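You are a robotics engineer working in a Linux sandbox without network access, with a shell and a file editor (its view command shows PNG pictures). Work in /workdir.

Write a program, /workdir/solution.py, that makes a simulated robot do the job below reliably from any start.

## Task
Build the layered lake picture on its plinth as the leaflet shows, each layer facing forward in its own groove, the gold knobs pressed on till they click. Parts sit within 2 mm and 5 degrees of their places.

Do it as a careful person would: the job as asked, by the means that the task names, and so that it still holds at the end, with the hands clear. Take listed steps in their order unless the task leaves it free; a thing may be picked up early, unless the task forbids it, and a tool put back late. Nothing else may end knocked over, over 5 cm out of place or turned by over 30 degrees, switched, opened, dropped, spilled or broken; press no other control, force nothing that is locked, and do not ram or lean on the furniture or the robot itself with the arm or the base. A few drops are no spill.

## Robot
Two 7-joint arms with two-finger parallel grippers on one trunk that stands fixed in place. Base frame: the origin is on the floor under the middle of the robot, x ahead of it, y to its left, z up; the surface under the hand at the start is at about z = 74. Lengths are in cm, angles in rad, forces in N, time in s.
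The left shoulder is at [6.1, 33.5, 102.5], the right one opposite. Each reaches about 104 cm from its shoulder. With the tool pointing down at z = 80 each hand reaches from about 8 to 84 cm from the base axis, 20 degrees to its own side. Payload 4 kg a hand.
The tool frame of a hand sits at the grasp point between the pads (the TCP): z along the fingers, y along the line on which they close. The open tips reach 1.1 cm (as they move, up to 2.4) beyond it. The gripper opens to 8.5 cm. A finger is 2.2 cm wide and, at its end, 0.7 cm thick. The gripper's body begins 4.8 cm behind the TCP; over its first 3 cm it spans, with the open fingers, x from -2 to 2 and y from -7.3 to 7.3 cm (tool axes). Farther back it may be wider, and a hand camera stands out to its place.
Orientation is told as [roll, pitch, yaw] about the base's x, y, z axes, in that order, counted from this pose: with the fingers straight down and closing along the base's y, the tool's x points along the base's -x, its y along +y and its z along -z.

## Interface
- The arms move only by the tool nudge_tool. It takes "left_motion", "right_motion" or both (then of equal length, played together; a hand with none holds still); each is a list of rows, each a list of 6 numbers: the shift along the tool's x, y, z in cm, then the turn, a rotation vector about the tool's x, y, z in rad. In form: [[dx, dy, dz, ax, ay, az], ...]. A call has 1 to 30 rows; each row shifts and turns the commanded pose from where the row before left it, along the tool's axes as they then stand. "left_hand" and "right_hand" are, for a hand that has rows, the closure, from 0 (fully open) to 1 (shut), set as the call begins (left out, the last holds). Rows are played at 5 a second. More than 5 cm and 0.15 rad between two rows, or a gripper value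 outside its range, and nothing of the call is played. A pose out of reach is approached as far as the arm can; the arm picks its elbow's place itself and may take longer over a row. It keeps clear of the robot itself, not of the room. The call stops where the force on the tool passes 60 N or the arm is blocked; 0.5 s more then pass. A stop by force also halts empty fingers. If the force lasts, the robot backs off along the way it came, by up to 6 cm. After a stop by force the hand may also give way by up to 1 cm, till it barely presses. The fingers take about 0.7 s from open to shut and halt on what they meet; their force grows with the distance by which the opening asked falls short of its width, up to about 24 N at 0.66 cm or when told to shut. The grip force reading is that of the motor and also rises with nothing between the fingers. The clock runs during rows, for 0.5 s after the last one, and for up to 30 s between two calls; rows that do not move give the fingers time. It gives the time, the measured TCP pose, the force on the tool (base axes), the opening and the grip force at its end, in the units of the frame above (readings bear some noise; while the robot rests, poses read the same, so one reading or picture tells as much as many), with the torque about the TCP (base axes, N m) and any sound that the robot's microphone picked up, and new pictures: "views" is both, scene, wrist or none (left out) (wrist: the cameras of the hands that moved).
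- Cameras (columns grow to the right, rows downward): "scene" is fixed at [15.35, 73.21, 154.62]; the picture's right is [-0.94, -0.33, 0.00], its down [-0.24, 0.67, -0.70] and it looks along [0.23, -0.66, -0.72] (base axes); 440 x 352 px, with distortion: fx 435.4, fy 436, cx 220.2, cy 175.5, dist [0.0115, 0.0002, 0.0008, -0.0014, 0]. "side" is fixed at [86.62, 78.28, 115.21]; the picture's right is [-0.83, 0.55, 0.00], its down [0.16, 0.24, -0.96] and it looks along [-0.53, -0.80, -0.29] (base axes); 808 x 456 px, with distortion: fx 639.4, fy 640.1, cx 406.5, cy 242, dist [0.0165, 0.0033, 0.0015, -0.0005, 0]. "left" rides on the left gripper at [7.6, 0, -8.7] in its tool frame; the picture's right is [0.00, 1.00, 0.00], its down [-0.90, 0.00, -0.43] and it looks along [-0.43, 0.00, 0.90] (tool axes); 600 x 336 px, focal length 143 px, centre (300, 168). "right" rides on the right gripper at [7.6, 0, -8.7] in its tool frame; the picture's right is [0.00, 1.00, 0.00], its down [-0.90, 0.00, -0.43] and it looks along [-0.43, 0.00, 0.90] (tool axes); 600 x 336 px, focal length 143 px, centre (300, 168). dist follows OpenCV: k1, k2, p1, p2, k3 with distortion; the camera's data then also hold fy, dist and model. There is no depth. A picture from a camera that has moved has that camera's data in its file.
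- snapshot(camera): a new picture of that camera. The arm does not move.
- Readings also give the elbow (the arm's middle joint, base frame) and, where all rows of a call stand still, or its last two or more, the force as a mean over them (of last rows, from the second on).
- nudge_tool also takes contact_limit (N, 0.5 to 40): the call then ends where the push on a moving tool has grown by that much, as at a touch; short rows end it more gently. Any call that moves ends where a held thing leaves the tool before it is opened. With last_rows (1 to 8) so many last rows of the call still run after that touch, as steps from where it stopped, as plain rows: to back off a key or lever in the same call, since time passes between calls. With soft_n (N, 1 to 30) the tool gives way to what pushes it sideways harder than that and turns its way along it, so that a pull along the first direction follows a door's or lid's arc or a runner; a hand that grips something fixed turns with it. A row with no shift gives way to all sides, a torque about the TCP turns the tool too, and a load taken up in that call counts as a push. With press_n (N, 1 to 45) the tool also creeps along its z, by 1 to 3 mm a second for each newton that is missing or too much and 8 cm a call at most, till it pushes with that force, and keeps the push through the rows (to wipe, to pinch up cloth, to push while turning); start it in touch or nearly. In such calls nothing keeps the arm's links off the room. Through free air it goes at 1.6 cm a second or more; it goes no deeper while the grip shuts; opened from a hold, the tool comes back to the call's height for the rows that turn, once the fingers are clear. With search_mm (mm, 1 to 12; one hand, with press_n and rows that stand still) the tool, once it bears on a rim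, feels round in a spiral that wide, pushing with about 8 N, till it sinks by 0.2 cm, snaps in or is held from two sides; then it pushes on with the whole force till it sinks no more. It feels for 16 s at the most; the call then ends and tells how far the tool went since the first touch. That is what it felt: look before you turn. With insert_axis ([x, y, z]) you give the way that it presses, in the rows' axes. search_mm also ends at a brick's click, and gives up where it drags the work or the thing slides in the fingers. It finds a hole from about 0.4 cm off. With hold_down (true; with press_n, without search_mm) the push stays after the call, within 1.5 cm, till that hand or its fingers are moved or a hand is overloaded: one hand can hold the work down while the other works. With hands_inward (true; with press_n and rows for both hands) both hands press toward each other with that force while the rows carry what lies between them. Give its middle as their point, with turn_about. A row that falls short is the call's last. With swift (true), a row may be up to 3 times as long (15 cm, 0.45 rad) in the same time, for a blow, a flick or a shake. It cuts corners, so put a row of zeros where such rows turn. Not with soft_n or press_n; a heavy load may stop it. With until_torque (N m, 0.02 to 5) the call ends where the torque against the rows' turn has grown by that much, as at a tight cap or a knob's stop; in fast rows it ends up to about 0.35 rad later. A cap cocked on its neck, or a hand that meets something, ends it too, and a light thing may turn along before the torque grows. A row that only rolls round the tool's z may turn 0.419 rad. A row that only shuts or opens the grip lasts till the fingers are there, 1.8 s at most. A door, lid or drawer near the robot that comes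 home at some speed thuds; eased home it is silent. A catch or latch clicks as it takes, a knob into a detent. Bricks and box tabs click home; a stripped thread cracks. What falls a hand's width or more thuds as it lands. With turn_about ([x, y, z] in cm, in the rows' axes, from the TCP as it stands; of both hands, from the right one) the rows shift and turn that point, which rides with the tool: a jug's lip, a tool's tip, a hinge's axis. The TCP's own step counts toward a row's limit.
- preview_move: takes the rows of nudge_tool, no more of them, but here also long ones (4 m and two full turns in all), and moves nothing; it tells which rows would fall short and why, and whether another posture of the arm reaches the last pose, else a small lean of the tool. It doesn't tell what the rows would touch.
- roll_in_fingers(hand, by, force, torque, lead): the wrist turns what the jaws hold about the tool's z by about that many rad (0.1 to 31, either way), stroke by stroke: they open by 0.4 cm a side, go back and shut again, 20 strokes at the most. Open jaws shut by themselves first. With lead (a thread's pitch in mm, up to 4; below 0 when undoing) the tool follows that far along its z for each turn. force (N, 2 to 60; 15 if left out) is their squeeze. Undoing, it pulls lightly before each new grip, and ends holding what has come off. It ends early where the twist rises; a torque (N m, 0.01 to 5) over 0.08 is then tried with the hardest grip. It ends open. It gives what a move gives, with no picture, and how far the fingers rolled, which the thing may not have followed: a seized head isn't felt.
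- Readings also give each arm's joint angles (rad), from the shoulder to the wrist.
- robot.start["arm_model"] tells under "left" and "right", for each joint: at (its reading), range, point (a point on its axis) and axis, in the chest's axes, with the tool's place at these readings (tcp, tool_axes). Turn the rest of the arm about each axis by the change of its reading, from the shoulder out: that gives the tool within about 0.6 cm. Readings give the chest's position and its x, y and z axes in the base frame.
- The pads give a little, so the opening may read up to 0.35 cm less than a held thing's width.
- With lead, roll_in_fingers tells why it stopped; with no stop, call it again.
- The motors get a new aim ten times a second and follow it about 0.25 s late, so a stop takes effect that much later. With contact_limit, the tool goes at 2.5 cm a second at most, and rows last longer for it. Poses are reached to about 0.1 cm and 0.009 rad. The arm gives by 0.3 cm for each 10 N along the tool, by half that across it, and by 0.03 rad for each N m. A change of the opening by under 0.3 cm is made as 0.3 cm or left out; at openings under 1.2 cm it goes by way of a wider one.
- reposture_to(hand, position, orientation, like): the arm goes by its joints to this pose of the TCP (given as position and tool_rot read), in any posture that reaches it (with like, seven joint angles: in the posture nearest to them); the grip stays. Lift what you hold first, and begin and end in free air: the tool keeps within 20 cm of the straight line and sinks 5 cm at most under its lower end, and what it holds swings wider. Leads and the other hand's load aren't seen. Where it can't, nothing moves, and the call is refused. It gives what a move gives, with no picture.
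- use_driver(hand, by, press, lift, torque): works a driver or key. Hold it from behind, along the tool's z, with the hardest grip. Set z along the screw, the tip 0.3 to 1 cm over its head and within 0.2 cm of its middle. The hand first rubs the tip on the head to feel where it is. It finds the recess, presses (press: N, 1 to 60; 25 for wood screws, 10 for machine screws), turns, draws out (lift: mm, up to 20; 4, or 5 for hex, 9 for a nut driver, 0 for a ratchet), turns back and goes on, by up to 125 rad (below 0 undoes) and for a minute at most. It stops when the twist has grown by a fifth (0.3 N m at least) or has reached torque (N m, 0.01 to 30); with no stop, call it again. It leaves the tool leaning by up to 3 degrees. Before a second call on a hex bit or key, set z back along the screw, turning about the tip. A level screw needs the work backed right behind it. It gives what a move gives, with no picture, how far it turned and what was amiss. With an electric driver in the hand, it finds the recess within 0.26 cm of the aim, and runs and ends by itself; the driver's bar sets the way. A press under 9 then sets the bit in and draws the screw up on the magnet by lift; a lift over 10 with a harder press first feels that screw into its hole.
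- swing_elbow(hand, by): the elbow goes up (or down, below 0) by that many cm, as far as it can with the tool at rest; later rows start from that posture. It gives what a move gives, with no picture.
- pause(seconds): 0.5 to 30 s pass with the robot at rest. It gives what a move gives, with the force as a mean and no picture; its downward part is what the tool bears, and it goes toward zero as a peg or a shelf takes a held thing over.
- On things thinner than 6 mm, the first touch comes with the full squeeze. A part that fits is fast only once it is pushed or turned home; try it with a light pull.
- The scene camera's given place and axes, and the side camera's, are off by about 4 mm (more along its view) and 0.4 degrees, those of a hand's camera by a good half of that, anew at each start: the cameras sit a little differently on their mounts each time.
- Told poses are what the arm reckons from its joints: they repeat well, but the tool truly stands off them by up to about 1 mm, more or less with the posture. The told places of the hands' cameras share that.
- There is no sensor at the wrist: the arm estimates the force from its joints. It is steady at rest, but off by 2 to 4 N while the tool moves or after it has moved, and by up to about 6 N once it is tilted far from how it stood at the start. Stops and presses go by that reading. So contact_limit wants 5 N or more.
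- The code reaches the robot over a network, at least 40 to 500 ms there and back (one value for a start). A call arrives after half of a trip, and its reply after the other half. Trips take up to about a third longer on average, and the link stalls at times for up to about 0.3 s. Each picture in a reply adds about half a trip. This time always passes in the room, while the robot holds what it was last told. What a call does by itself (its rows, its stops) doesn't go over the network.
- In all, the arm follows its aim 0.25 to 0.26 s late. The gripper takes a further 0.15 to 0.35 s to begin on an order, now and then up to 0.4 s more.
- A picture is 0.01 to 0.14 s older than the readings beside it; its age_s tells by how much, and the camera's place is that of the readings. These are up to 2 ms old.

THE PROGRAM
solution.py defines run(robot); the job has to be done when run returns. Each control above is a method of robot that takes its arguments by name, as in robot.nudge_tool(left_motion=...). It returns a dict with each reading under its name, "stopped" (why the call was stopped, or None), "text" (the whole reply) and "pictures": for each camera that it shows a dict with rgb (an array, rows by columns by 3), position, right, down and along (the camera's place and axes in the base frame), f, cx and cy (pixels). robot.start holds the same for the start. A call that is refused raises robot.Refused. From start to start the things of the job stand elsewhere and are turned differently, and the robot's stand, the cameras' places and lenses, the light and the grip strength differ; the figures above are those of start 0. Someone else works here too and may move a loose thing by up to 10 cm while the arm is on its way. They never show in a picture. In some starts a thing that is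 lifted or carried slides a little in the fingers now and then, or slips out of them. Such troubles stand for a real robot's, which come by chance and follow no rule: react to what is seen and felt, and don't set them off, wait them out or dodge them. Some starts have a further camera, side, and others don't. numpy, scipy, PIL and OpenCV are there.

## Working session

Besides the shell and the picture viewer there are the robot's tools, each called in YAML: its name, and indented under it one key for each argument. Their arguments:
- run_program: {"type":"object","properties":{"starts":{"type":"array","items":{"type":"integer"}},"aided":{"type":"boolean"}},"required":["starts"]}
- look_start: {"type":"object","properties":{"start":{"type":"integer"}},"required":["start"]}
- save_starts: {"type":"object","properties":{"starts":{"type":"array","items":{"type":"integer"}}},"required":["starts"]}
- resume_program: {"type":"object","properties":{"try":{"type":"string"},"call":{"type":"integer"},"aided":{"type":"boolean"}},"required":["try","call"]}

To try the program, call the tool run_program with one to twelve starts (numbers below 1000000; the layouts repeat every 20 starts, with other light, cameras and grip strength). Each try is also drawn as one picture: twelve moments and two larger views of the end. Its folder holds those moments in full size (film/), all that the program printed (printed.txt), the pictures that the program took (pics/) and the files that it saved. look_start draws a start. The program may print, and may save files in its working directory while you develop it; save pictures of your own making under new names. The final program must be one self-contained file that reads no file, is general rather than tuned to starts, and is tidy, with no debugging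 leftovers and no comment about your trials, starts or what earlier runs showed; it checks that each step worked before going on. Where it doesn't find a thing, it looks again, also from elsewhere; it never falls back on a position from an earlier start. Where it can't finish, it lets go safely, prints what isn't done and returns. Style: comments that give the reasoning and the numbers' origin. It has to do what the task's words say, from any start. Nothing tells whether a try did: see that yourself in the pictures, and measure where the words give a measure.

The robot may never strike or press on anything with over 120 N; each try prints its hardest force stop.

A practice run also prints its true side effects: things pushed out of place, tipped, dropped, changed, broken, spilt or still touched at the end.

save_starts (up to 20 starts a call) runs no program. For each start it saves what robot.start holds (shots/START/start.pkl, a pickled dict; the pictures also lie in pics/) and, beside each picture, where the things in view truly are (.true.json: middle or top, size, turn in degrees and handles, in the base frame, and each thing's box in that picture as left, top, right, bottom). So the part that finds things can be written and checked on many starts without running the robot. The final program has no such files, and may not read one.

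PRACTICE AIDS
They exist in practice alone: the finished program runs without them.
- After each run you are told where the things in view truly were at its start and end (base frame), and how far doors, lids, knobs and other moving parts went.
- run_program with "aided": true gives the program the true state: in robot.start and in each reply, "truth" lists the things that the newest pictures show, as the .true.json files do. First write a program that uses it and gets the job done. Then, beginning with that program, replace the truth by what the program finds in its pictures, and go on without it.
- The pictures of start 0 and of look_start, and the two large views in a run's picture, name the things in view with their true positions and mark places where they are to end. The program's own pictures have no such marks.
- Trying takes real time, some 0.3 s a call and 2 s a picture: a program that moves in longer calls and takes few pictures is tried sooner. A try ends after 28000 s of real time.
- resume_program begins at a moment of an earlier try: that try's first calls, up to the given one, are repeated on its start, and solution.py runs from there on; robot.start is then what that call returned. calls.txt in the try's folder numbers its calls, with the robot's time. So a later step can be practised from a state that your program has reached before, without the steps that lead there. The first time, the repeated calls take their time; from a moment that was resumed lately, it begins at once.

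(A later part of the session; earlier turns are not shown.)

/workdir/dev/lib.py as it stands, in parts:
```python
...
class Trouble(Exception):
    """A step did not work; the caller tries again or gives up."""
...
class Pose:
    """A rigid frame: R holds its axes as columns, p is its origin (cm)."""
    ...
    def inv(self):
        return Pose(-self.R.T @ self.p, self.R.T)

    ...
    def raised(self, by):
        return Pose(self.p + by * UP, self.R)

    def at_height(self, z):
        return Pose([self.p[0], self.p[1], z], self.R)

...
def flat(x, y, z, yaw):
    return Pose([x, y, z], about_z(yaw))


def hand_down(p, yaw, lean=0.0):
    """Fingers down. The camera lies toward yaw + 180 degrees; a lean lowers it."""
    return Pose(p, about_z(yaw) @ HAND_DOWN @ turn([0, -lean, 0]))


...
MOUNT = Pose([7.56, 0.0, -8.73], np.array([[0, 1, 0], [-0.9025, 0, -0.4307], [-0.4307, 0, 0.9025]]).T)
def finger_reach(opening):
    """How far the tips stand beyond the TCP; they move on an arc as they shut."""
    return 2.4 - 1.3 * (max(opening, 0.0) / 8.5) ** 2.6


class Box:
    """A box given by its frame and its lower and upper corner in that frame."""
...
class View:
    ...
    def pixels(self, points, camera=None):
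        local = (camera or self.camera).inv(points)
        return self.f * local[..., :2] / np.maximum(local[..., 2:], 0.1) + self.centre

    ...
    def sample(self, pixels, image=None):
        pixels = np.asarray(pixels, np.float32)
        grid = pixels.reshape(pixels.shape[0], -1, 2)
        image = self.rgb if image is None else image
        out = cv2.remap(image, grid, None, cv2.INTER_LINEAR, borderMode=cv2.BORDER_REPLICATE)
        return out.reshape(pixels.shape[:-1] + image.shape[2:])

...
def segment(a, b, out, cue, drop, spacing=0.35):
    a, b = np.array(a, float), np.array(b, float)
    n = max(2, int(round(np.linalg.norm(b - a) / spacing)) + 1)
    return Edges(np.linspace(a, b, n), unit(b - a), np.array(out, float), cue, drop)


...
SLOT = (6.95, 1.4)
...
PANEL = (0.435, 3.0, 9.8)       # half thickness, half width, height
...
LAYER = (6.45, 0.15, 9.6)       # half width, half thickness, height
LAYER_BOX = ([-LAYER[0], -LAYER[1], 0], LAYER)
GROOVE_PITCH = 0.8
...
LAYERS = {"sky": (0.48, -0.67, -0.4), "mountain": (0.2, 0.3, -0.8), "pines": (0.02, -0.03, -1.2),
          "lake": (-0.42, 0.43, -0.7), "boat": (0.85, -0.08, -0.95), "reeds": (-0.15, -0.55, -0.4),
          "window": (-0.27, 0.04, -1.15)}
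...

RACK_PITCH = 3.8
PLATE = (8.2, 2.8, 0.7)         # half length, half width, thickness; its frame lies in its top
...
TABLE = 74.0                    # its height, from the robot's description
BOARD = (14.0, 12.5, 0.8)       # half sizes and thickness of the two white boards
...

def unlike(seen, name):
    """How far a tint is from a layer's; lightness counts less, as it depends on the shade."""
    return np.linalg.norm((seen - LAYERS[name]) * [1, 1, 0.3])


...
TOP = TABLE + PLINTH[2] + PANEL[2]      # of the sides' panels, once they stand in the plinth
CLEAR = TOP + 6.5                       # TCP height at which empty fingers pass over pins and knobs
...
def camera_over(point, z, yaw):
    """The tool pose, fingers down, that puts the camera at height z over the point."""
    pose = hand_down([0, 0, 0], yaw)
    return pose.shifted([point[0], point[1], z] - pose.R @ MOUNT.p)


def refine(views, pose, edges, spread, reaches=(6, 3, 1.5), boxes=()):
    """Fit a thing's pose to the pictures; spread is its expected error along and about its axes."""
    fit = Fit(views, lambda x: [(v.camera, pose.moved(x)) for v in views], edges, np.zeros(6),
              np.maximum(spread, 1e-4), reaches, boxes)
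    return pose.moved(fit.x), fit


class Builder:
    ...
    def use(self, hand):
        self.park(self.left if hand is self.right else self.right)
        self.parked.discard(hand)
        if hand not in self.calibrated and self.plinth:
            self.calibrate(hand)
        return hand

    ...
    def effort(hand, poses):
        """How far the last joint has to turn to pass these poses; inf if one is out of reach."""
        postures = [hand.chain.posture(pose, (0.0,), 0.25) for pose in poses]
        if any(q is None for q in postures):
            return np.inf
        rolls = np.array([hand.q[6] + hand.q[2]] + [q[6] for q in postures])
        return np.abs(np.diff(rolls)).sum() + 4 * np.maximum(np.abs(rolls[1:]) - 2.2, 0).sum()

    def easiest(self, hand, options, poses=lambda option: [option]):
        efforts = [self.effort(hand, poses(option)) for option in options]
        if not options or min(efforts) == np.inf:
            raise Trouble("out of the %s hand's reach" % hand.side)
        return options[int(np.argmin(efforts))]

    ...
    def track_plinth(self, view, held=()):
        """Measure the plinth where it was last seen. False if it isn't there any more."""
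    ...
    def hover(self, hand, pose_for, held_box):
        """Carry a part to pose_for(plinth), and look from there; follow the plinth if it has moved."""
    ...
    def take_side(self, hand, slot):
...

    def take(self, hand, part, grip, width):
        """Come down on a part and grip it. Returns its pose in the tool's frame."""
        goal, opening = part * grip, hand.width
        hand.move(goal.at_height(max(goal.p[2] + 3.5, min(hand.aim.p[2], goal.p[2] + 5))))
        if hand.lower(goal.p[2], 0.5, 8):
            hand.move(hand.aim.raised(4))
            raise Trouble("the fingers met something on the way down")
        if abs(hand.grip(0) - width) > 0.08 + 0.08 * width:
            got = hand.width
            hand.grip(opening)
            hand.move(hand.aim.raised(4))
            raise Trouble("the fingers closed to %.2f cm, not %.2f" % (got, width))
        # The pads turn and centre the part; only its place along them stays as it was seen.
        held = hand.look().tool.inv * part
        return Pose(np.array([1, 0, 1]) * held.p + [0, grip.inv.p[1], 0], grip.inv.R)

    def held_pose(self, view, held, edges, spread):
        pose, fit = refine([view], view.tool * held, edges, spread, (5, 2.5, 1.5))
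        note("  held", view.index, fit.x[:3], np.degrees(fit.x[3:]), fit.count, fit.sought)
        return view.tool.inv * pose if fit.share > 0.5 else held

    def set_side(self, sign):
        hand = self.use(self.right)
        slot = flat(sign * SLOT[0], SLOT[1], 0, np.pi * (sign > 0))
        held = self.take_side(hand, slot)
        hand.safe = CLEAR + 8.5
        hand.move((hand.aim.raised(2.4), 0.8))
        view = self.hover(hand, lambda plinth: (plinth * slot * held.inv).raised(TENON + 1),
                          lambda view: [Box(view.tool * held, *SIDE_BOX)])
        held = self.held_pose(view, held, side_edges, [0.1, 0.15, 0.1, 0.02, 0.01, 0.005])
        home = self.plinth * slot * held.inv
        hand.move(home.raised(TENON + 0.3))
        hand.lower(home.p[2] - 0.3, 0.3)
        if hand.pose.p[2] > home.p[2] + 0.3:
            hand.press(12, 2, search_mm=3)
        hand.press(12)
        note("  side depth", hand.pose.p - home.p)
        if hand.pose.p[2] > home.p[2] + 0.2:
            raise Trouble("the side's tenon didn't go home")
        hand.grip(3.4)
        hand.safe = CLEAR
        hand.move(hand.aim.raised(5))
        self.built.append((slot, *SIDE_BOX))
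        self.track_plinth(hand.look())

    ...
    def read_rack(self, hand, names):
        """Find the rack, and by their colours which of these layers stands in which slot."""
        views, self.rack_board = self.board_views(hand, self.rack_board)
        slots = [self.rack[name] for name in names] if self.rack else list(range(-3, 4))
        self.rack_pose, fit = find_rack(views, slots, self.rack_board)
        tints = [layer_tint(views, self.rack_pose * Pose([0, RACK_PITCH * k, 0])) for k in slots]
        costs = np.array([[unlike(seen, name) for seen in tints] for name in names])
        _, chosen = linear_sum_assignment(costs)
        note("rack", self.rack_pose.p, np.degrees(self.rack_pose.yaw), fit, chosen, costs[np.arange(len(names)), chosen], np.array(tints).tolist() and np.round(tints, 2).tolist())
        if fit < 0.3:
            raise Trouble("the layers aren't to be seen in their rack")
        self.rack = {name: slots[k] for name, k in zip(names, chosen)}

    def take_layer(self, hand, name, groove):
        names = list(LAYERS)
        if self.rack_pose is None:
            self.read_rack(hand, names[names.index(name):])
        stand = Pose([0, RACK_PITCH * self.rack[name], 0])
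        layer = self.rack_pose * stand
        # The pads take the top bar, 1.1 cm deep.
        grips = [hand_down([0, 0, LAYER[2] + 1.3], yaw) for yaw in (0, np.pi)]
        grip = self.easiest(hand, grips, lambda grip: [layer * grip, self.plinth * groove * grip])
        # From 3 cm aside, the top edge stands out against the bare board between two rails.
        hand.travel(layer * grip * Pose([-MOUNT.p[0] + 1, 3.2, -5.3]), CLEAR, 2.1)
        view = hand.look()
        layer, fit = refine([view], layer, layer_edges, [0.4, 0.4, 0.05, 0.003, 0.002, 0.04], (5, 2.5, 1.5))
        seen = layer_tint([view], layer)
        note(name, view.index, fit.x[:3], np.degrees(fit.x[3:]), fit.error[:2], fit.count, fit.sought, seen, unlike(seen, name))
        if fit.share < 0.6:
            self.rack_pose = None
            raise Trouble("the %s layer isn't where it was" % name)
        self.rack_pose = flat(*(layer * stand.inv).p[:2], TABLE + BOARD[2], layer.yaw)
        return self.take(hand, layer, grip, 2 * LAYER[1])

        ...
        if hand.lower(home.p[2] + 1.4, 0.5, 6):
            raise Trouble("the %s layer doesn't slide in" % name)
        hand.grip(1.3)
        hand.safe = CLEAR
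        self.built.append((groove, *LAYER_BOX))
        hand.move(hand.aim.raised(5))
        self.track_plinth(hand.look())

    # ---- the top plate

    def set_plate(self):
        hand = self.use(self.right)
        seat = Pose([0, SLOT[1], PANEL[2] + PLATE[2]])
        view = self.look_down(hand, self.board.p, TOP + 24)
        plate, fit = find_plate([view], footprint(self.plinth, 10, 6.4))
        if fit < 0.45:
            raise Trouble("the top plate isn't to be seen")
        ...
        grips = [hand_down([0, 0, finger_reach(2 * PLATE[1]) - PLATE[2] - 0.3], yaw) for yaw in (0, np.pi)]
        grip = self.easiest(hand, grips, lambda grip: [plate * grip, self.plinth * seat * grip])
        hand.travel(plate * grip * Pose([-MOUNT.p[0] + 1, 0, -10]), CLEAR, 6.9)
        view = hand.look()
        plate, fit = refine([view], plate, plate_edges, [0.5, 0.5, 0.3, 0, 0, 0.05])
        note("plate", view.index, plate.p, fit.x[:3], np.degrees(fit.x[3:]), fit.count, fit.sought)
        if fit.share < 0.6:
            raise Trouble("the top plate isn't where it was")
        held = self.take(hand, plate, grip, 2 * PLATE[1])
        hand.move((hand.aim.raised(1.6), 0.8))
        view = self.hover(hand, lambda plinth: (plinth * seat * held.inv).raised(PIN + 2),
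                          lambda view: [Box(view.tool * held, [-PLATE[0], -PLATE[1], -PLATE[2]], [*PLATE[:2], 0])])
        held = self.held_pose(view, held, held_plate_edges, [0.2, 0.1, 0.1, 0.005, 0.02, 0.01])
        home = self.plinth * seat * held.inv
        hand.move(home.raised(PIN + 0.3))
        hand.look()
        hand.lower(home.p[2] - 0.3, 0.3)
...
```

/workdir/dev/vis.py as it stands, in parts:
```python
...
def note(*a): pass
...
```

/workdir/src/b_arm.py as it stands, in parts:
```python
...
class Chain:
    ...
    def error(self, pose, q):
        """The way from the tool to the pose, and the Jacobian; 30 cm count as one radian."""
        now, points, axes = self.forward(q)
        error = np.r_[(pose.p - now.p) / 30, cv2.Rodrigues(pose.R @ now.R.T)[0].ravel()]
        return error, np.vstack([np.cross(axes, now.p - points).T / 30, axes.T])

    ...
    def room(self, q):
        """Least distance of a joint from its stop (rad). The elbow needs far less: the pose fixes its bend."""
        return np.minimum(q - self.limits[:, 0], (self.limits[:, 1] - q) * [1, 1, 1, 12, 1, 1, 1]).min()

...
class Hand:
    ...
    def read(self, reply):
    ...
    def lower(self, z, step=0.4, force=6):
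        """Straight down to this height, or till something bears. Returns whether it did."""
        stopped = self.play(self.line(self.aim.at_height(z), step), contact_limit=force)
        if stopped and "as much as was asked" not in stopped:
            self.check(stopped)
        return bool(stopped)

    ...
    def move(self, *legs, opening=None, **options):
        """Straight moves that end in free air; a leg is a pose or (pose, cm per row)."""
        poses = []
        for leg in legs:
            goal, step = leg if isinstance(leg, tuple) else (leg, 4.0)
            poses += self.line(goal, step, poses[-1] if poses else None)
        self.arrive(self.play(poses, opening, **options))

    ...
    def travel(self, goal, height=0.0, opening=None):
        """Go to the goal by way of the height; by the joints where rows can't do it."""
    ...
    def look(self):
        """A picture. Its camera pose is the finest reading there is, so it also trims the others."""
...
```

View /workdir/v/a.png

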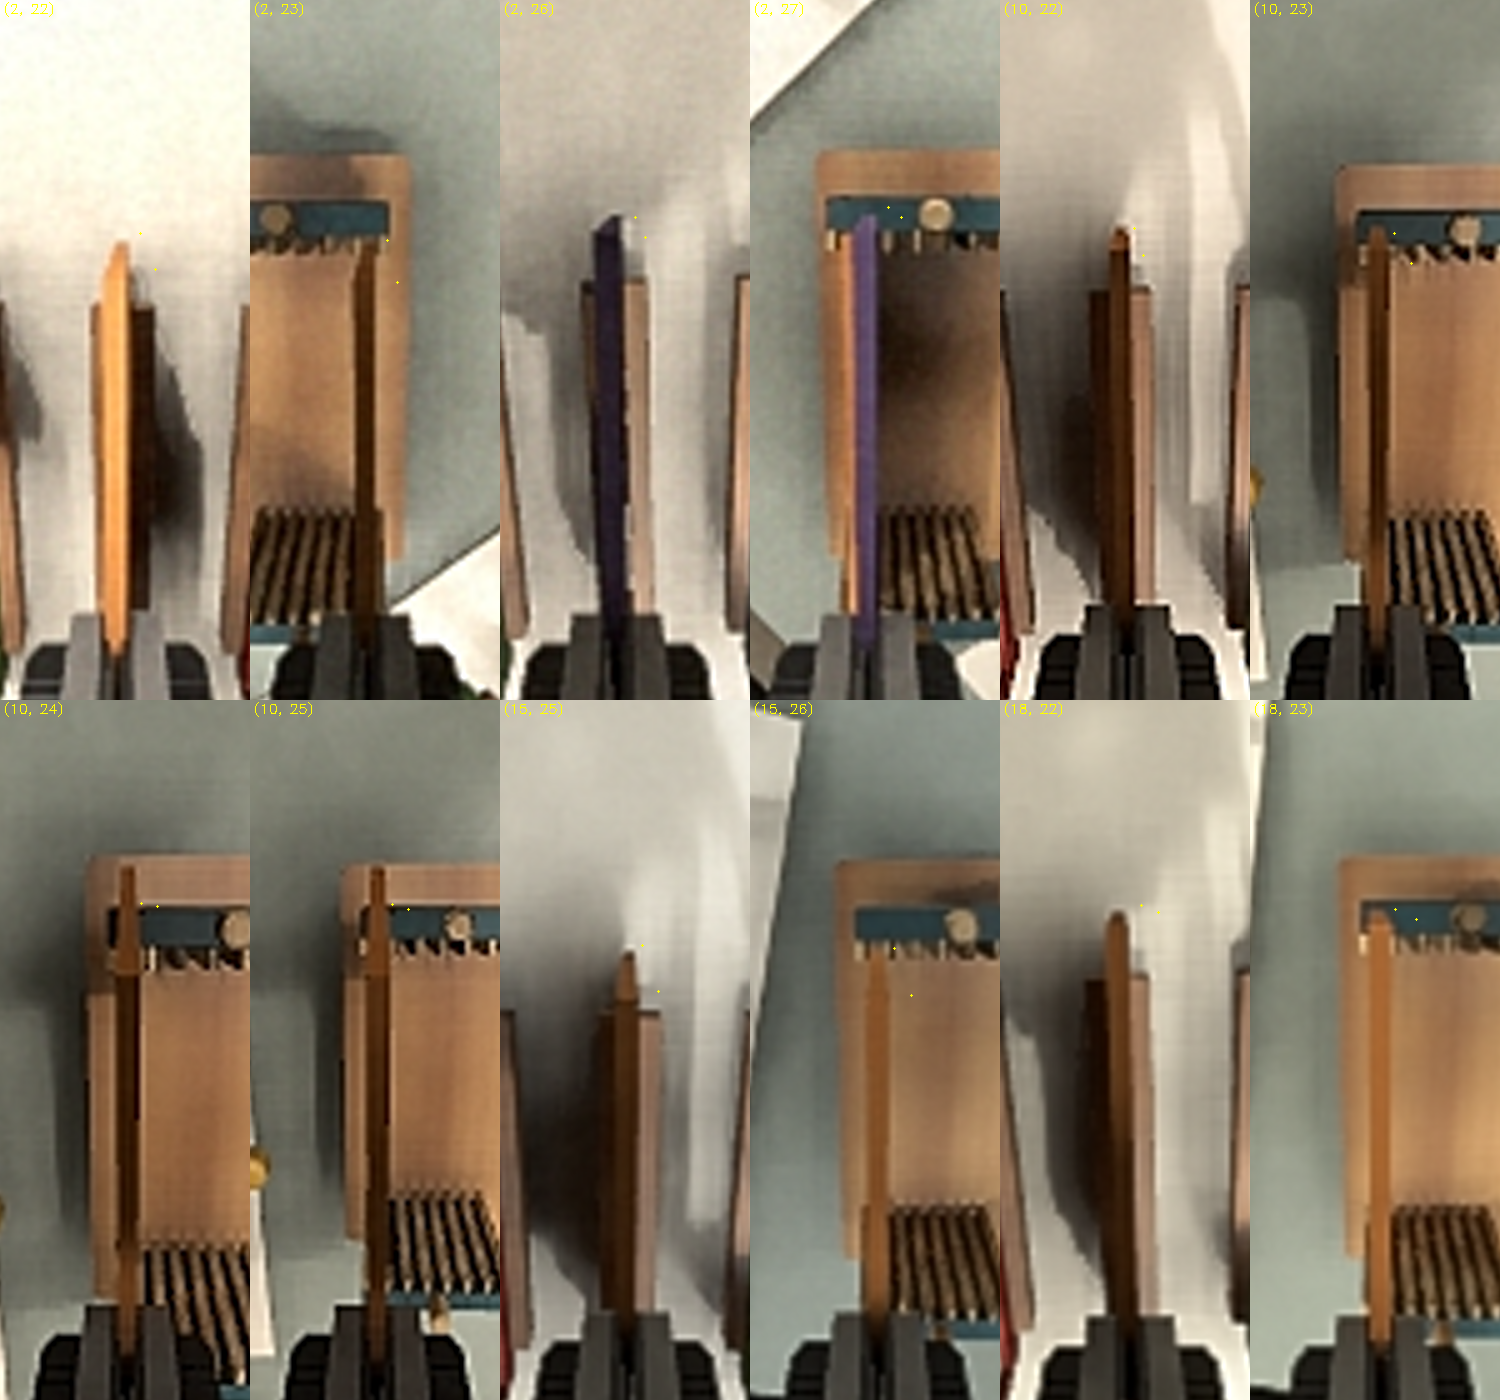

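```bash
cd /workdir && python3 - <<'E'
p='src/b_arm.py'; s=open(p).read()
s=s.replace("[1, 1, 1, 12, 1, 1, 1]","[1, 1, 1, 6, 1, 1, 1]")
open(p,'w').write(s)
p='src/d_models.py'; s=open(p).read()
s=s.replace('''RACK_PITCH =''','''def layer_corner(view, pose):
    """Of a layer in the hand, the lower corner under the camera ends the outline."""
    end = np.sign(pose.inv(view.camera.p)[0])
    return [segment([end * LAYER[0], -0.04, 0], [end * LAYER[0], 0.04, 0], [end, 0, 0], ink, 0.15, 0.02)]


RACK_PITCH =''')
open(p,'w').write(s)
p='src/e_plan.py'; s=open(p).read()
s=s.replace('''def unlike(''','''def top_tint(view, pose):
    """The tint of a layer's top edge, from close above."""
    top = pose([[x, 0, LAYER[2]] for x in np.arange(-6, 6.1, 0.5)])
    return np.median(view.sample(view.pixels(top), view.colours.tint), 0)


def unlike(''')
open(p,'w').write(s)
p='src/m_builder.py'; s=open(p).read()
s=s.replace('''        """How far the last joint has to turn to pass these poses; inf if one is out of reach."""''','''        """How far the last joint has to turn, and the tool to lean, to pass these poses; inf if out of reach."""''')
s=s.replace('''        return np.abs(np.diff(rolls)).sum() + 4 * np.maximum(np.abs(rolls[1:]) - 2.2, 0).sum()''','''        lean = max(1 + pose.R[2, 2] for pose in poses)
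        return np.abs(np.diff(rolls)).sum() + 4 * np.maximum(np.abs(rolls[1:]) - 2.2, 0).sum() + 100 * lean''')
a=s.index("    def take(self"); b=s.index("    def held_pose")
s=s[:a]+'''    def take(self, hand, part, grip, width):
        """Come down on a part and grip it. Returns its pose in the tool's frame, and a picture."""
        goal, opening = part * grip, hand.width
        hand.move(goal.at_height(max(goal.p[2] + 3.5, min(hand.aim.p[2], goal.p[2] + 5))))
        if hand.lower(goal.p[2], 0.5, 8):
            hand.move(hand.aim.raised(4))
            raise Trouble("the fingers met something on the way down")
        if abs(hand.grip(0) - width) > 0.08 + 0.08 * width:
            got = hand.width
            hand.grip(opening)
            hand.move(hand.aim.raised(4))
            raise Trouble("the fingers closed to %.2f cm, not %.2f" % (got, width))
        # The pads turn and centre the part; only its place along them stays as it was seen.
        view = hand.look()
        held = view.tool.inv * part
        return Pose(np.array([1, 0, 1]) * held.p + [0, grip.inv.p[1], 0], grip.inv.R), view

'''+s[b:]
s=s.replace("held = self.take_side(hand, slot)","held, _ = self.take_side(hand, slot)").replace("held = self.take(hand, plate","held, _ = self.take(hand, plate")
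a=s.index("        # The pads take the top bar"); b=s.index("    # ---- the top plate")
s=s[:a]+'''        # The pads take the top bar, 1.1 cm deep. A lean serves where the rack is too near for the elbow.
        grips = [hand_down([0, 0, LAYER[2] - 1.1], yaw, lean) * Pose([0, 0, -finger_reach(0)])
                 for yaw in (0, np.pi) for lean in (0, 0.45)]
        grip = self.easiest(hand, grips, lambda grip: [layer * grip, self.plinth * groove * grip])
        yaw = (layer * grip).yaw - np.pi
        hand.travel(camera_over(layer.p, layer.p[2] + LAYER[2] + 15.5, yaw) * Pose([0.5, 0, 0]), CLEAR, 2.1)
        view = hand.look()
        layer, fit = refine([view], layer, layer_edges, [0.6, 0.4, 0.3, 0.003, 0.002, 0.04], (7, 7, 3, 1.5))
        seen = top_tint(view, layer)
        note(name, view.index, fit.x[:3], np.degrees(fit.x[3:]), fit.error[:2], fit.count, fit.sought, seen)
        if fit.share < 0.7 or fit.error[0] > 0.1:
            self.rack_pose = None
            raise Trouble("the %s layer isn't where it was" % name)
        layer = flat(*layer.p[:2], TABLE + BOARD[2], layer.yaw)
        self.rack_pose = layer * stand.inv
        return self.take(hand, layer, grip, 2 * LAYER[1])

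    @staticmethod
    def corner_shift(view, held):
        """How far along its length the held layer's lower corner is seen from its place; None if unclear."""
        _, fit = refine([view], view.tool * held, layer_corner, [1, 0, 0, 0, 0, 0], (8, 3))
        return fit.x[0] if fit.share > 0.5 else None

    def set_layer(self, name):
        hand = self.use(self.left)
        groove = Pose([0, SLOT[1] + GROOVE_PITCH * (3 - list(LAYERS).index(name)), 0])
        held, view = self.take_layer(hand, name, groove)
        before = self.corner_shift(view, held)
        hand.safe = CLEAR + 8.5
        hand.move((hand.aim.raised(1.6), 0.8))
        # From 4 cm along, the lower corner shows against the table beside the plinth.
        aside = Pose([4 * np.sign(held.inv(MOUNT.p)[0]), 0, PANEL[2] + 3])
        view = self.hover(hand, lambda plinth: plinth * groove * aside * held.inv,
                          lambda view: [Box(view.tool * held, *LAYER_BOX)])
        after = self.corner_shift(view, held)
        note("  corner", before, after)
        if before is not None and after is not None and abs(after - before) > 0.15:
            held = held * Pose([after - before, 0, 0])
        home = self.plinth * groove * held.inv
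        hand.move(home.raised(PANEL[2] + 3), home.raised(PANEL[2] + 0.5))
        # The fingers are thicker than the gap to the last layer, so they stop just over its top.
        tips = (home * Pose([0, 0, finger_reach(0)]))([[-1.1, 0, 0], [1.1, 0, 0]])[:, 2].min()
        if hand.lower(home.p[2] + TOP + 0.1 - tips, 0.5, 6):
            raise Trouble("the %s layer doesn't slide in" % name)
        hand.grip(1.3)
        hand.safe = CLEAR
        self.built.append((groove, *LAYER_BOX))
        hand.move(hand.aim.raised(5))
        self.track_plinth(hand.look())

'''+s[b:]
s=s.replace(", np.array(tints).tolist() and np.round(tints, 2).tolist())",")")
open(p,'w').write(s)
E
sh dev/mk.sh; cat dev/lib.py dev/rec.py dev/e5.py > solution.py; python3 - <<'E'
exec(open('/workdir/dev/vis.py').read())
P=flat(0,0,0,0.3)
for yaw in (0,np.pi):
  for lean in (0,.45):
    g=hand_down([0,0,8.5],yaw,lean)*Pose([0,0,-2.4]); y=(P*g).yaw-np.pi
    print(g.p,g(MOUNT.p),(P.inv*camera_over([0,0],25,y)).p, np.degrees(y))
E
```

```text
[ 0.   0.  10.9] [-7.56  0.   19.63] [ 7.56  0.   16.27] -342.8112661460753
[-1.04  0.   10.66] [-11.65   0.    15.23] [ 7.56  0.   16.27] -342.8112661460753
[ 0.   0.  10.9] [ 7.56 -0.   19.63] [-7.56  0.   16.27] -162.81126614607533
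[ 1.04 -0.   10.66] [11.65 -0.   15.23] [-7.56  0.   16.27] -162.81126614607533
```

run_program:
  starts: [22,24,26,30,33,35,37,38]
  aided: true

```text
start 22: the program ran to its end; ended at 66 s after 30 calls; force stops 0; side effects: sb side0 is still touched; picture: runs/011_start22/film.png
truly, at the start (base frame, cm): picture plinth middle [39.2, 2.7, 75.2], turned 52.0 degrees; grooved frame side middle [51.5, -16.3, 81.5], turned -90.0 degrees; grooved frame side middle [51.5, -23.3, 81.5], turned -90.0 degrees; window mount middle [34.7, 27.9, 79.6], turned -88.0 degrees; reeds layer middle [42.3, 28.2, 79.6], turned -88.0 degrees; boat layer middle [49.9, 28.5, 79.6], turned -88.0 degrees; lake layer middle [30.9, 27.8, 79.6], turned -88.0 degrees; pines layer middle [53.7, 28.7, 79.6], turned -88.0 degrees; mountain layer middle [38.5, 28.1, 79.6], turned -88.0 degrees; sky layer middle [46.1, 28.4, 79.6], turned -88.0 degrees; open top plate middle [44.0, -31.3, 75.9], turned 0.0 degrees; pegged paper rose middle [32.3, -30.6, 76.1], turned 161.0 degrees; pegged paper rose middle [40.3, -16.8, 76.4], turned 44.0 degrees; gold knob middle [27.4, -25.5, 74.9], turned -102.0 degrees; gold knob middle [36.2, -9.6, 74.9], turned 178.0 degrees; picture layer board middle [42.3, 28.2, 75.0], turned -88.0 degrees
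truly, at the end (base frame, cm): picture plinth middle [39.1, 2.9, 75.2], turned 53.0 degrees; grooved frame side middle [42.0, 9.3, 86.9], turned -128.0 degrees; grooved frame side middle [51.5, -23.3, 81.5], turned -90.0 degrees; window mount middle [34.7, 27.9, 79.6], turned -88.0 degrees; reeds layer middle [42.3, 28.2, 79.6], turned -88.0 degrees; boat layer middle [49.9, 28.5, 79.6], turned -88.0 degrees; lake layer middle [30.9, 27.8, 79.6], turned -88.0 degrees; pines layer middle [53.7, 28.7, 79.6], turned -88.0 degrees; mountain layer middle [38.5, 28.1, 79.6], turned -88.0 degrees; sky layer middle [46.1, 28.4, 79.6], turned -88.0 degrees; open top plate middle [44.0, -31.3, 75.9], turned 0.0 degrees; pegged paper rose middle [32.3, -30.6, 76.1], turned 161.0 degrees; pegged paper rose middle [40.3, -16.8, 76.4], turned 44.0 degrees; gold knob middle [27.4, -25.5, 74.9], turned -102.0 degrees; gold knob middle [36.2, -9.6, 74.9], turned 178.0 degrees; picture layer board middle [42.3, 28.2, 75.0], turned -88.0 degrees
!! set_side (1,) the side's tenon didn't go home

start 24: the program ran to its end; ended at 66 s after 37 calls; force stops 0; side effects: none; picture: runs/011_start24/film.png
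truly, at the start (base frame, cm): picture plinth middle [42.7, -3.2, 75.2], turned 119.0 degrees; grooved frame side middle [46.5, -22.0, 81.5], turned -91.0 degrees; grooved frame side middle [46.4, -29.0, 81.5], turned -91.0 degrees; window mount middle [31.4, 23.5, 79.6], turned -90.0 degrees; reeds layer middle [39.0, 23.5, 79.6], turned -90.0 degrees; boat layer middle [46.6, 23.5, 79.6], turned -90.0 degrees; lake layer middle [27.6, 23.5, 79.6], turned -90.0 degrees; pines layer middle [50.4, 23.5, 79.6], turned -90.0 degrees; mountain layer middle [35.2, 23.5, 79.6], turned -90.0 degrees; sky layer middle [42.8, 23.5, 79.6], turned -90.0 degrees; open top plate middle [38.8, -36.9, 75.9], turned -1.0 degrees; pegged paper rose middle [30.1, -19.9, 76.4], turned -35.0 degrees; pegged paper rose middle [40.1, -23.4, 76.1], turned 178.0 degrees; gold knob middle [26.5, -30.8, 75.8], turned 90.0 degrees; gold knob middle [29.0, -10.8, 75.0], turned 160.0 degrees; lake picture leaflet middle [67.5, -10.8, 87.3], turned -82.0 degrees
truly, at the end (base frame, cm): picture plinth middle [42.7, -3.2, 75.2], turned 119.0 degrees; grooved frame side middle [38.2, 2.1, 81.5], turned -61.0 degrees; grooved frame side middle [46.4, -29.0, 81.5], turned -91.0 degrees; window mount middle [31.4, 23.5, 79.6], turned -90.0 degrees; reeds layer middle [39.0, 23.5, 79.6], turned -90.0 degrees; boat layer middle [46.6, 23.5, 79.6], turned -90.0 degrees; lake layer middle [27.6, 23.5, 79.6], turned -90.0 degrees; pines layer middle [50.4, 23.5, 79.6], turned -90.0 degrees; mountain layer middle [35.2, 23.5, 79.6], turned -90.0 degrees; sky layer middle [42.8, 23.5, 79.6], turned -90.0 degrees; open top plate middle [38.8, -36.9, 75.9], turned -1.0 degrees; pegged paper rose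 middle [30.1, -19.9, 76.4], turned -35.0 degrees; pegged paper rose middle [40.1, -23.4, 76.1], turned 178.0 degrees; gold knob middle [26.5, -30.8, 75.8], turned 90.0 degrees; gold knob middle [29.0, -10.8, 75.0], turned 160.0 degrees; picture frame board middle [38.9, -29.2, 75.2], turned -91.0 degrees
!! set_side (-1,) out of the right hand's reach
!! set_side (-1,) out of the right hand's reach

start 26: the program ran to its end; ended at 280 s after 185 calls; force stops 0; side effects: sb rail is still touched; picture: runs/011_start26/film.png
truly, at the start (base frame, cm): picture plinth middle [55.6, 3.3, 75.2], turned 14.0 degrees; grooved frame side middle [60.3, -16.6, 81.5], turned -91.0 degrees; grooved frame side middle [60.1, -23.6, 81.5], turned -91.0 degrees; window mount middle [44.2, 26.6, 79.6], turned -93.0 degrees; reeds layer middle [51.8, 26.3, 79.6], turned -93.0 degrees; boat layer middle [59.4, 25.9, 79.6], turned -93.0 degrees; lake layer middle [40.4, 26.8, 79.6], turned -93.0 degrees; pines layer middle [63.2, 25.7, 79.6], turned -93.0 degrees; mountain layer middle [48.0, 26.4, 79.6], turned -93.0 degrees; sky layer middle [55.6, 26.1, 79.6], turned -93.0 degrees; open top plate middle [52.4, -31.4, 75.9], turned -1.0 degrees; pegged paper rose middle [49.5, -9.8, 74.8], turned 55.0 degrees; pegged paper rose middle [39.1, -25.8, 76.1], turned 37.0 degrees; gold knob middle [56.9, -9.7, 74.9], turned 174.0 degrees; gold knob middle [44.3, -9.8, 74.9], turned -2.0 degrees; picture layer board middle [51.8, 26.3, 75.0], turned -93.0 degrees
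truly, at the end (base frame, cm): picture plinth middle [55.6, 3.3, 75.2], turned 14.0 degrees; grooved frame side middle [61.8, 6.3, 81.5], turned -166.0 degrees; grooved frame side middle [48.8, 3.1, 81.5], turned 14.0 degrees; window mount middle [55.9, 2.4, 81.2], turned 14.0 degrees; reeds layer middle [55.7, 3.1, 81.2], turned 14.0 degrees; boat layer middle [55.6, 3.9, 81.2], turned 14.0 degrees; lake layer middle [55.3, 4.7, 81.2], turned 14.0 degrees; pines layer middle [55.1, 5.4, 81.2], turned 14.0 degrees; mountain layer middle [55.0, 6.3, 81.2], turned 14.0 degrees; sky layer middle [54.7, 7.0, 81.2], turned 14.0 degrees; open top plate middle [42.4, 11.3, 109.3], turned 0.0 degrees; pegged paper rose middle [49.5, -9.8, 74.8], turned 55.0 degrees; pegged paper rose middle [39.1, -25.8, 76.1], turned 37.0 degrees; gold knob middle [56.9, -9.7, 74.9], turned 174.0 degrees; gold knob middle [44.3, -9.8, 74.9], turned -2.0 degrees; picture layer board middle [51.8, 26.3, 75.0], turned -93.0 degrees
!! set_layer ('sky',) the sky layer isn't where it was
!! set_plate () the plinth isn't to be seen

start 30: the program ran to its end; ended at 355 s after 192 calls; force stops 0; side effects: sb rail is still touched; picture: runs/011_start30/film.png
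truly, at the start (base frame, cm): picture plinth middle [35.7, -5.6, 75.2], turned 179.0 degrees; grooved frame side middle [46.5, -21.2, 81.5], turned -90.0 degrees; grooved frame side middle [46.5, -28.2, 81.5], turned -90.0 degrees; window mount middle [30.4, 19.9, 79.6], turned -92.0 degrees; reeds layer middle [38.0, 19.6, 79.6], turned -92.0 degrees; boat layer middle [45.6, 19.3, 79.6], turned -92.0 degrees; lake layer middle [26.6, 20.1, 79.6], turned -92.0 degrees; pines layer middle [49.4, 19.1, 79.6], turned -92.0 degrees; mountain layer middle [34.2, 19.8, 79.6], turned -92.0 degrees; sky layer middle [41.8, 19.5, 79.6], turned -92.0 degrees; open top plate middle [39.0, -36.3, 75.9], turned 0.0 degrees; pegged paper rose middle [36.7, -18.5, 75.6], turned -39.0 degrees; pegged paper rose middle [29.5, -22.9, 76.1], turned -134.0 degrees; gold knob middle [26.9, -31.1, 75.8], turned -34.0 degrees; gold knob middle [40.5, -16.1, 75.8], turned 152.0 degrees; lake picture leaflet middle [69.6, -5.3, 87.3], turned -95.0 degrees
truly, at the end (base frame, cm): picture plinth middle [35.7, -5.6, 75.2], turned 179.0 degrees; grooved frame side middle [29.0, -6.9, 81.5], turned -1.0 degrees; grooved frame side middle [42.4, -7.1, 81.5], turned 178.0 degrees; window mount middle [35.7, -4.6, 81.2], turned 179.0 degrees; reeds layer middle [35.7, -5.4, 81.2], turned 179.0 degrees; boat layer middle [35.7, -6.2, 81.2], turned 179.0 degrees; lake layer middle [35.7, -7.0, 81.2], turned 179.0 degrees; pines layer middle [35.6, -7.8, 81.2], turned 179.0 degrees; mountain layer middle [35.6, -8.6, 81.2], turned 179.0 degrees; sky layer middle [35.7, -9.4, 81.2], turned 179.0 degrees; open top plate middle [28.9, 4.2, 109.2], turned 45.0 degrees; pegged paper rose middle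 [36.7, -18.5, 75.6], turned -39.0 degrees; pegged paper rose middle [29.5, -22.9, 76.1], turned -134.0 degrees; gold knob middle [26.9, -31.1, 75.8], turned -34.0 degrees; gold knob middle [40.5, -16.1, 75.8], turned 152.0 degrees; picture layer board middle [38.0, 19.6, 75.0], turned -92.0 degrees
!! set_plate () the plinth can't be measured

start 33: the program ran to its end; ended at 172 s after 100 calls; force stops 0; side effects: none; picture: runs/011_start33/film.png
truly, at the start (base frame, cm): picture plinth middle [43.8, 8.6, 75.2], turned -26.0 degrees; grooved frame side middle [46.9, -10.5, 81.5], turned -86.0 degrees; grooved frame side middle [47.3, -17.5, 81.5], turned -86.0 degrees; window mount middle [31.4, 33.5, 79.6], turned -90.0 degrees; reeds layer middle [39.0, 33.5, 79.6], turned -90.0 degrees; boat layer middle [46.6, 33.5, 79.6], turned -90.0 degrees; lake layer middle [27.6, 33.5, 79.6], turned -90.0 degrees; pines layer middle [50.4, 33.5, 79.6], turned -90.0 degrees; mountain layer middle [35.2, 33.5, 79.6], turned -90.0 degrees; sky layer middle [42.8, 33.5, 79.6], turned -90.0 degrees; open top plate middle [40.4, -26.0, 75.9], turned 4.0 degrees; pegged paper rose middle [24.6, -17.7, 74.8], turned -106.0 degrees; pegged paper rose middle [41.1, -19.2, 76.1], turned -12.0 degrees; gold knob middle [31.6, -16.5, 75.8], turned 115.0 degrees; gold knob middle [22.9, -6.1, 74.9], turned 84.0 degrees; picture frame board middle [39.9, -18.2, 75.2], turned -86.0 degrees
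truly, at the end (base frame, cm): picture plinth middle [43.8, 8.6, 75.2], turned -26.0 degrees; grooved frame side middle [50.4, 7.0, 81.5], turned 154.0 degrees; grooved frame side middle [38.4, 12.8, 81.5], turned -26.0 degrees; window mount middle [31.4, 33.5, 79.6], turned -90.0 degrees; reeds layer middle [39.0, 33.5, 79.6], turned -90.0 degrees; boat layer middle [46.3, 33.5, 79.6], turned -90.0 degrees; lake layer middle [27.6, 33.5, 79.6], turned -90.0 degrees; pines layer middle [49.3, 25.7, 79.6], turned -69.0 degrees; mountain layer middle [45.0, 11.4, 81.2], turned -26.0 degrees; sky layer middle [45.5, 12.1, 81.2], turned -26.0 degrees; open top plate middle [40.4, -26.0, 75.9], turned 4.0 degrees; pegged paper rose middle [24.6, -17.8, 74.8], turned -107.0 degrees; pegged paper rose middle [41.1, -19.2, 76.1], turned -12.0 degrees; gold knob middle [31.6, -16.5, 75.8], turned 115.0 degrees; gold knob middle [22.9, -6.1, 74.9], turned 84.0 degrees; cardboard base middle [38.0, -39.4, 74.5], turned 95.0 degrees
!! set_layer ('pines',) the part slipped out of the left hand

start 35: the program ran to its end; ended at 321 s after 183 calls; force stops 0; side effects: sb rail is still touched; picture: runs/011_start35/film.png
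truly, at the start (base frame, cm): picture plinth middle [38.6, 9.6, 75.2], turned 9.0 degrees; grooved frame side middle [46.5, -11.2, 81.5], turned -90.0 degrees; grooved frame side middle [46.5, -18.2, 81.5], turned -90.0 degrees; window mount middle [30.8, 32.2, 79.6], turned -94.0 degrees; reeds layer middle [38.4, 31.7, 79.6], turned -94.0 degrees; boat layer middle [46.0, 31.2, 79.6], turned -94.0 degrees; lake layer middle [27.0, 32.5, 79.6], turned -94.0 degrees; pines layer middle [49.7, 30.9, 79.6], turned -94.0 degrees; mountain layer middle [34.6, 32.0, 79.6], turned -94.0 degrees; sky layer middle [42.2, 31.4, 79.6], turned -94.0 degrees; open top plate middle [39.0, -26.3, 75.9], turned 0.0 degrees; pegged paper rose middle [38.9, -4.7, 74.8], turned -22.0 degrees; pegged paper rose middle [47.1, -1.3, 75.3], turned -145.0 degrees; gold knob middle [22.6, -10.1, 74.9], turned 88.0 degrees; gold knob middle [28.5, -8.1, 75.8], turned -158.0 degrees; picture layer board middle [38.4, 31.7, 75.0], turned -94.0 degrees
truly, at the end (base frame, cm): picture plinth middle [38.6, 9.5, 75.2], turned 9.0 degrees; grooved frame side middle [45.0, 12.0, 81.5], turned -170.0 degrees; grooved frame side middle [31.8, 9.9, 81.5], turned 9.0 degrees; window mount middle [38.8, 8.6, 81.2], turned 9.0 degrees; reeds layer middle [38.7, 9.3, 81.2], turned 9.0 degrees; boat layer middle [38.6, 10.2, 81.2], turned 9.0 degrees; lake layer middle [38.4, 10.9, 81.2], turned 9.0 degrees; pines layer middle [38.3, 11.7, 81.2], turned 9.0 degrees; mountain layer middle [38.1, 12.5, 81.2], turned 9.0 degrees; sky layer middle [38.0, 13.3, 81.2], turned 9.0 degrees; open top plate middle [27.5, 12.2, 109.1], turned 45.0 degrees; pegged paper rose middle [38.9, -4.7, 74.8], turned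 -22.0 degrees; pegged paper rose middle [47.1, -1.3, 75.3], turned -145.0 degrees; gold knob middle [22.6, -10.1, 74.9], turned 88.0 degrees; gold knob middle [28.5, -8.1, 75.8], turned -158.0 degrees; picture layer board middle [38.4, 31.7, 75.0], turned -94.0 degrees
!! set_plate () the plinth isn't to be seen

start 37: the program ran to its end; ended at 143 s after 90 calls; force stops 0; side effects: sb mountain is still touched; picture: runs/011_start37/film.png
truly, at the start (base frame, cm): picture plinth middle [42.6, 5.9, 75.2], turned -75.0 degrees; grooved frame side middle [45.1, -11.9, 81.5], turned -92.0 degrees; grooved frame side middle [44.8, -18.9, 81.5], turned -92.0 degrees; window mount middle [29.7, 32.7, 79.6], turned -95.0 degrees; reeds layer middle [37.2, 32.1, 79.6], turned -95.0 degrees; boat layer middle [44.8, 31.4, 79.6], turned -95.0 degrees; lake layer middle [25.9, 33.1, 79.6], turned -95.0 degrees; pines layer middle [48.6, 31.1, 79.6], turned -95.0 degrees; mountain layer middle [33.5, 32.4, 79.6], turned -95.0 degrees; sky layer middle [41.0, 31.7, 79.6], turned -95.0 degrees; open top plate middle [36.9, -26.6, 75.9], turned -2.0 degrees; pegged paper rose middle [31.2, -1.4, 75.3], turned 29.0 degrees; pegged paper rose middle [41.0, -8.0, 76.1], turned -83.0 degrees; gold knob middle [26.6, -20.9, 75.8], turned 178.0 degrees; gold knob middle [24.9, -9.7, 75.8], turned -20.0 degrees; picture frame board middle [37.3, -18.8, 75.2], turned -92.0 degrees
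truly, at the end (base frame, cm): picture plinth middle [42.7, 6.0, 75.2], turned -75.0 degrees; grooved frame side middle [45.8, -0.1, 81.5], turned 104.0 degrees; grooved frame side middle [42.4, 12.8, 81.5], turned -75.0 degrees; window mount middle [29.7, 32.7, 79.6], turned -95.0 degrees; reeds layer middle [37.2, 32.1, 79.6], turned -95.0 degrees; boat layer middle [44.8, 31.4, 79.6], turned -95.0 degrees; lake layer middle [25.9, 33.1, 79.6], turned -95.0 degrees; pines layer middle [48.6, 31.1, 79.6], turned -95.0 degrees; mountain layer middle [45.7, 6.7, 97.0], turned -75.0 degrees; sky layer middle [46.4, 7.0, 81.2], turned -75.0 degrees; open top plate middle [36.9, -26.6, 75.9], turned -2.0 degrees; pegged paper rose middle [31.2, -1.4, 75.3], turned 29.0 degrees; pegged paper rose middle [41.0, -8.0, 76.1], turned -83.0 degrees; gold knob middle [26.6, -20.9, 75.8], turned 178.0 degrees; gold knob middle [24.9, -9.7, 75.8], turned -20.0 degrees; lake picture leaflet middle [65.6, 16.4, 87.3], turned -89.0 degrees
!! set_layer ('mountain',) the mountain layer doesn't slide in

start 38: the program ran to its end; ended at 341 s after 183 calls; force stops 0; side effects: sb rail is still touched; picture: runs/011_start38/film.png
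truly, at the start (base frame, cm): picture plinth middle [48.6, -1.0, 75.2], turned 13.0 degrees; grooved frame side middle [56.5, -21.2, 81.5], turned -90.0 degrees; grooved frame side middle [56.5, -28.2, 81.5], turned -90.0 degrees; window mount middle [41.9, 21.4, 79.6], turned -86.0 degrees; reeds layer middle [49.4, 21.9, 79.6], turned -86.0 degrees; boat layer middle [57.0, 22.4, 79.6], turned -86.0 degrees; lake layer middle [38.1, 21.1, 79.6], turned -86.0 degrees; pines layer middle [60.8, 22.7, 79.6], turned -86.0 degrees; mountain layer middle [45.7, 21.6, 79.6], turned -86.0 degrees; sky layer middle [53.2, 22.2, 79.6], turned -86.0 degrees; open top plate middle [49.0, -36.3, 75.9], turned 0.0 degrees; pegged paper rose middle [47.2, -12.0, 75.3], turned -15.0 degrees; pegged paper rose middle [35.8, -35.2, 76.1], turned 11.0 degrees; gold knob middle [34.1, -26.8, 75.0], turned -112.0 degrees; gold knob middle [48.4, -27.7, 75.8], turned 94.0 degrees; picture layer board middle [49.4, 21.9, 75.0], turned -86.0 degrees
truly, at the end (base frame, cm): picture plinth middle [48.7, -1.1, 75.2], turned 13.0 degrees; grooved frame side middle [54.9, 1.8, 81.5], turned -167.0 degrees; grooved frame side middle [41.8, -1.2, 81.5], turned 13.0 degrees; window mount middle [48.8, -2.1, 81.2], turned 13.0 degrees; reeds layer middle [48.8, -1.2, 81.2], turned 13.0 degrees; boat layer middle [48.6, -0.4, 81.2], turned 13.0 degrees; lake layer middle [48.4, 0.4, 81.2], turned 13.0 degrees; pines layer middle [48.2, 1.1, 81.2], turned 13.0 degrees; mountain layer middle [48.0, 1.9, 81.2], turned 13.0 degrees; sky layer middle [47.8, 2.7, 81.2], turned 13.0 degrees; open top plate middle [40.7, -21.5, 109.2], turned 90.0 degrees; pegged paper rose middle [47.2, -12.0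, 75.3], turned -15.0 degrees; pegged paper rose middle [35.8, -35.2, 76.1], turned 11.0 degrees; gold knob middle [34.1, -26.8, 75.0], turned -112.0 degrees; gold knob middle [48.4, -27.7, 75.8], turned 94.0 degrees; picture frame board middle [49.0, -28.5, 75.2], turned -90.0 degrees
!! set_plate () the plinth can't be measured
```

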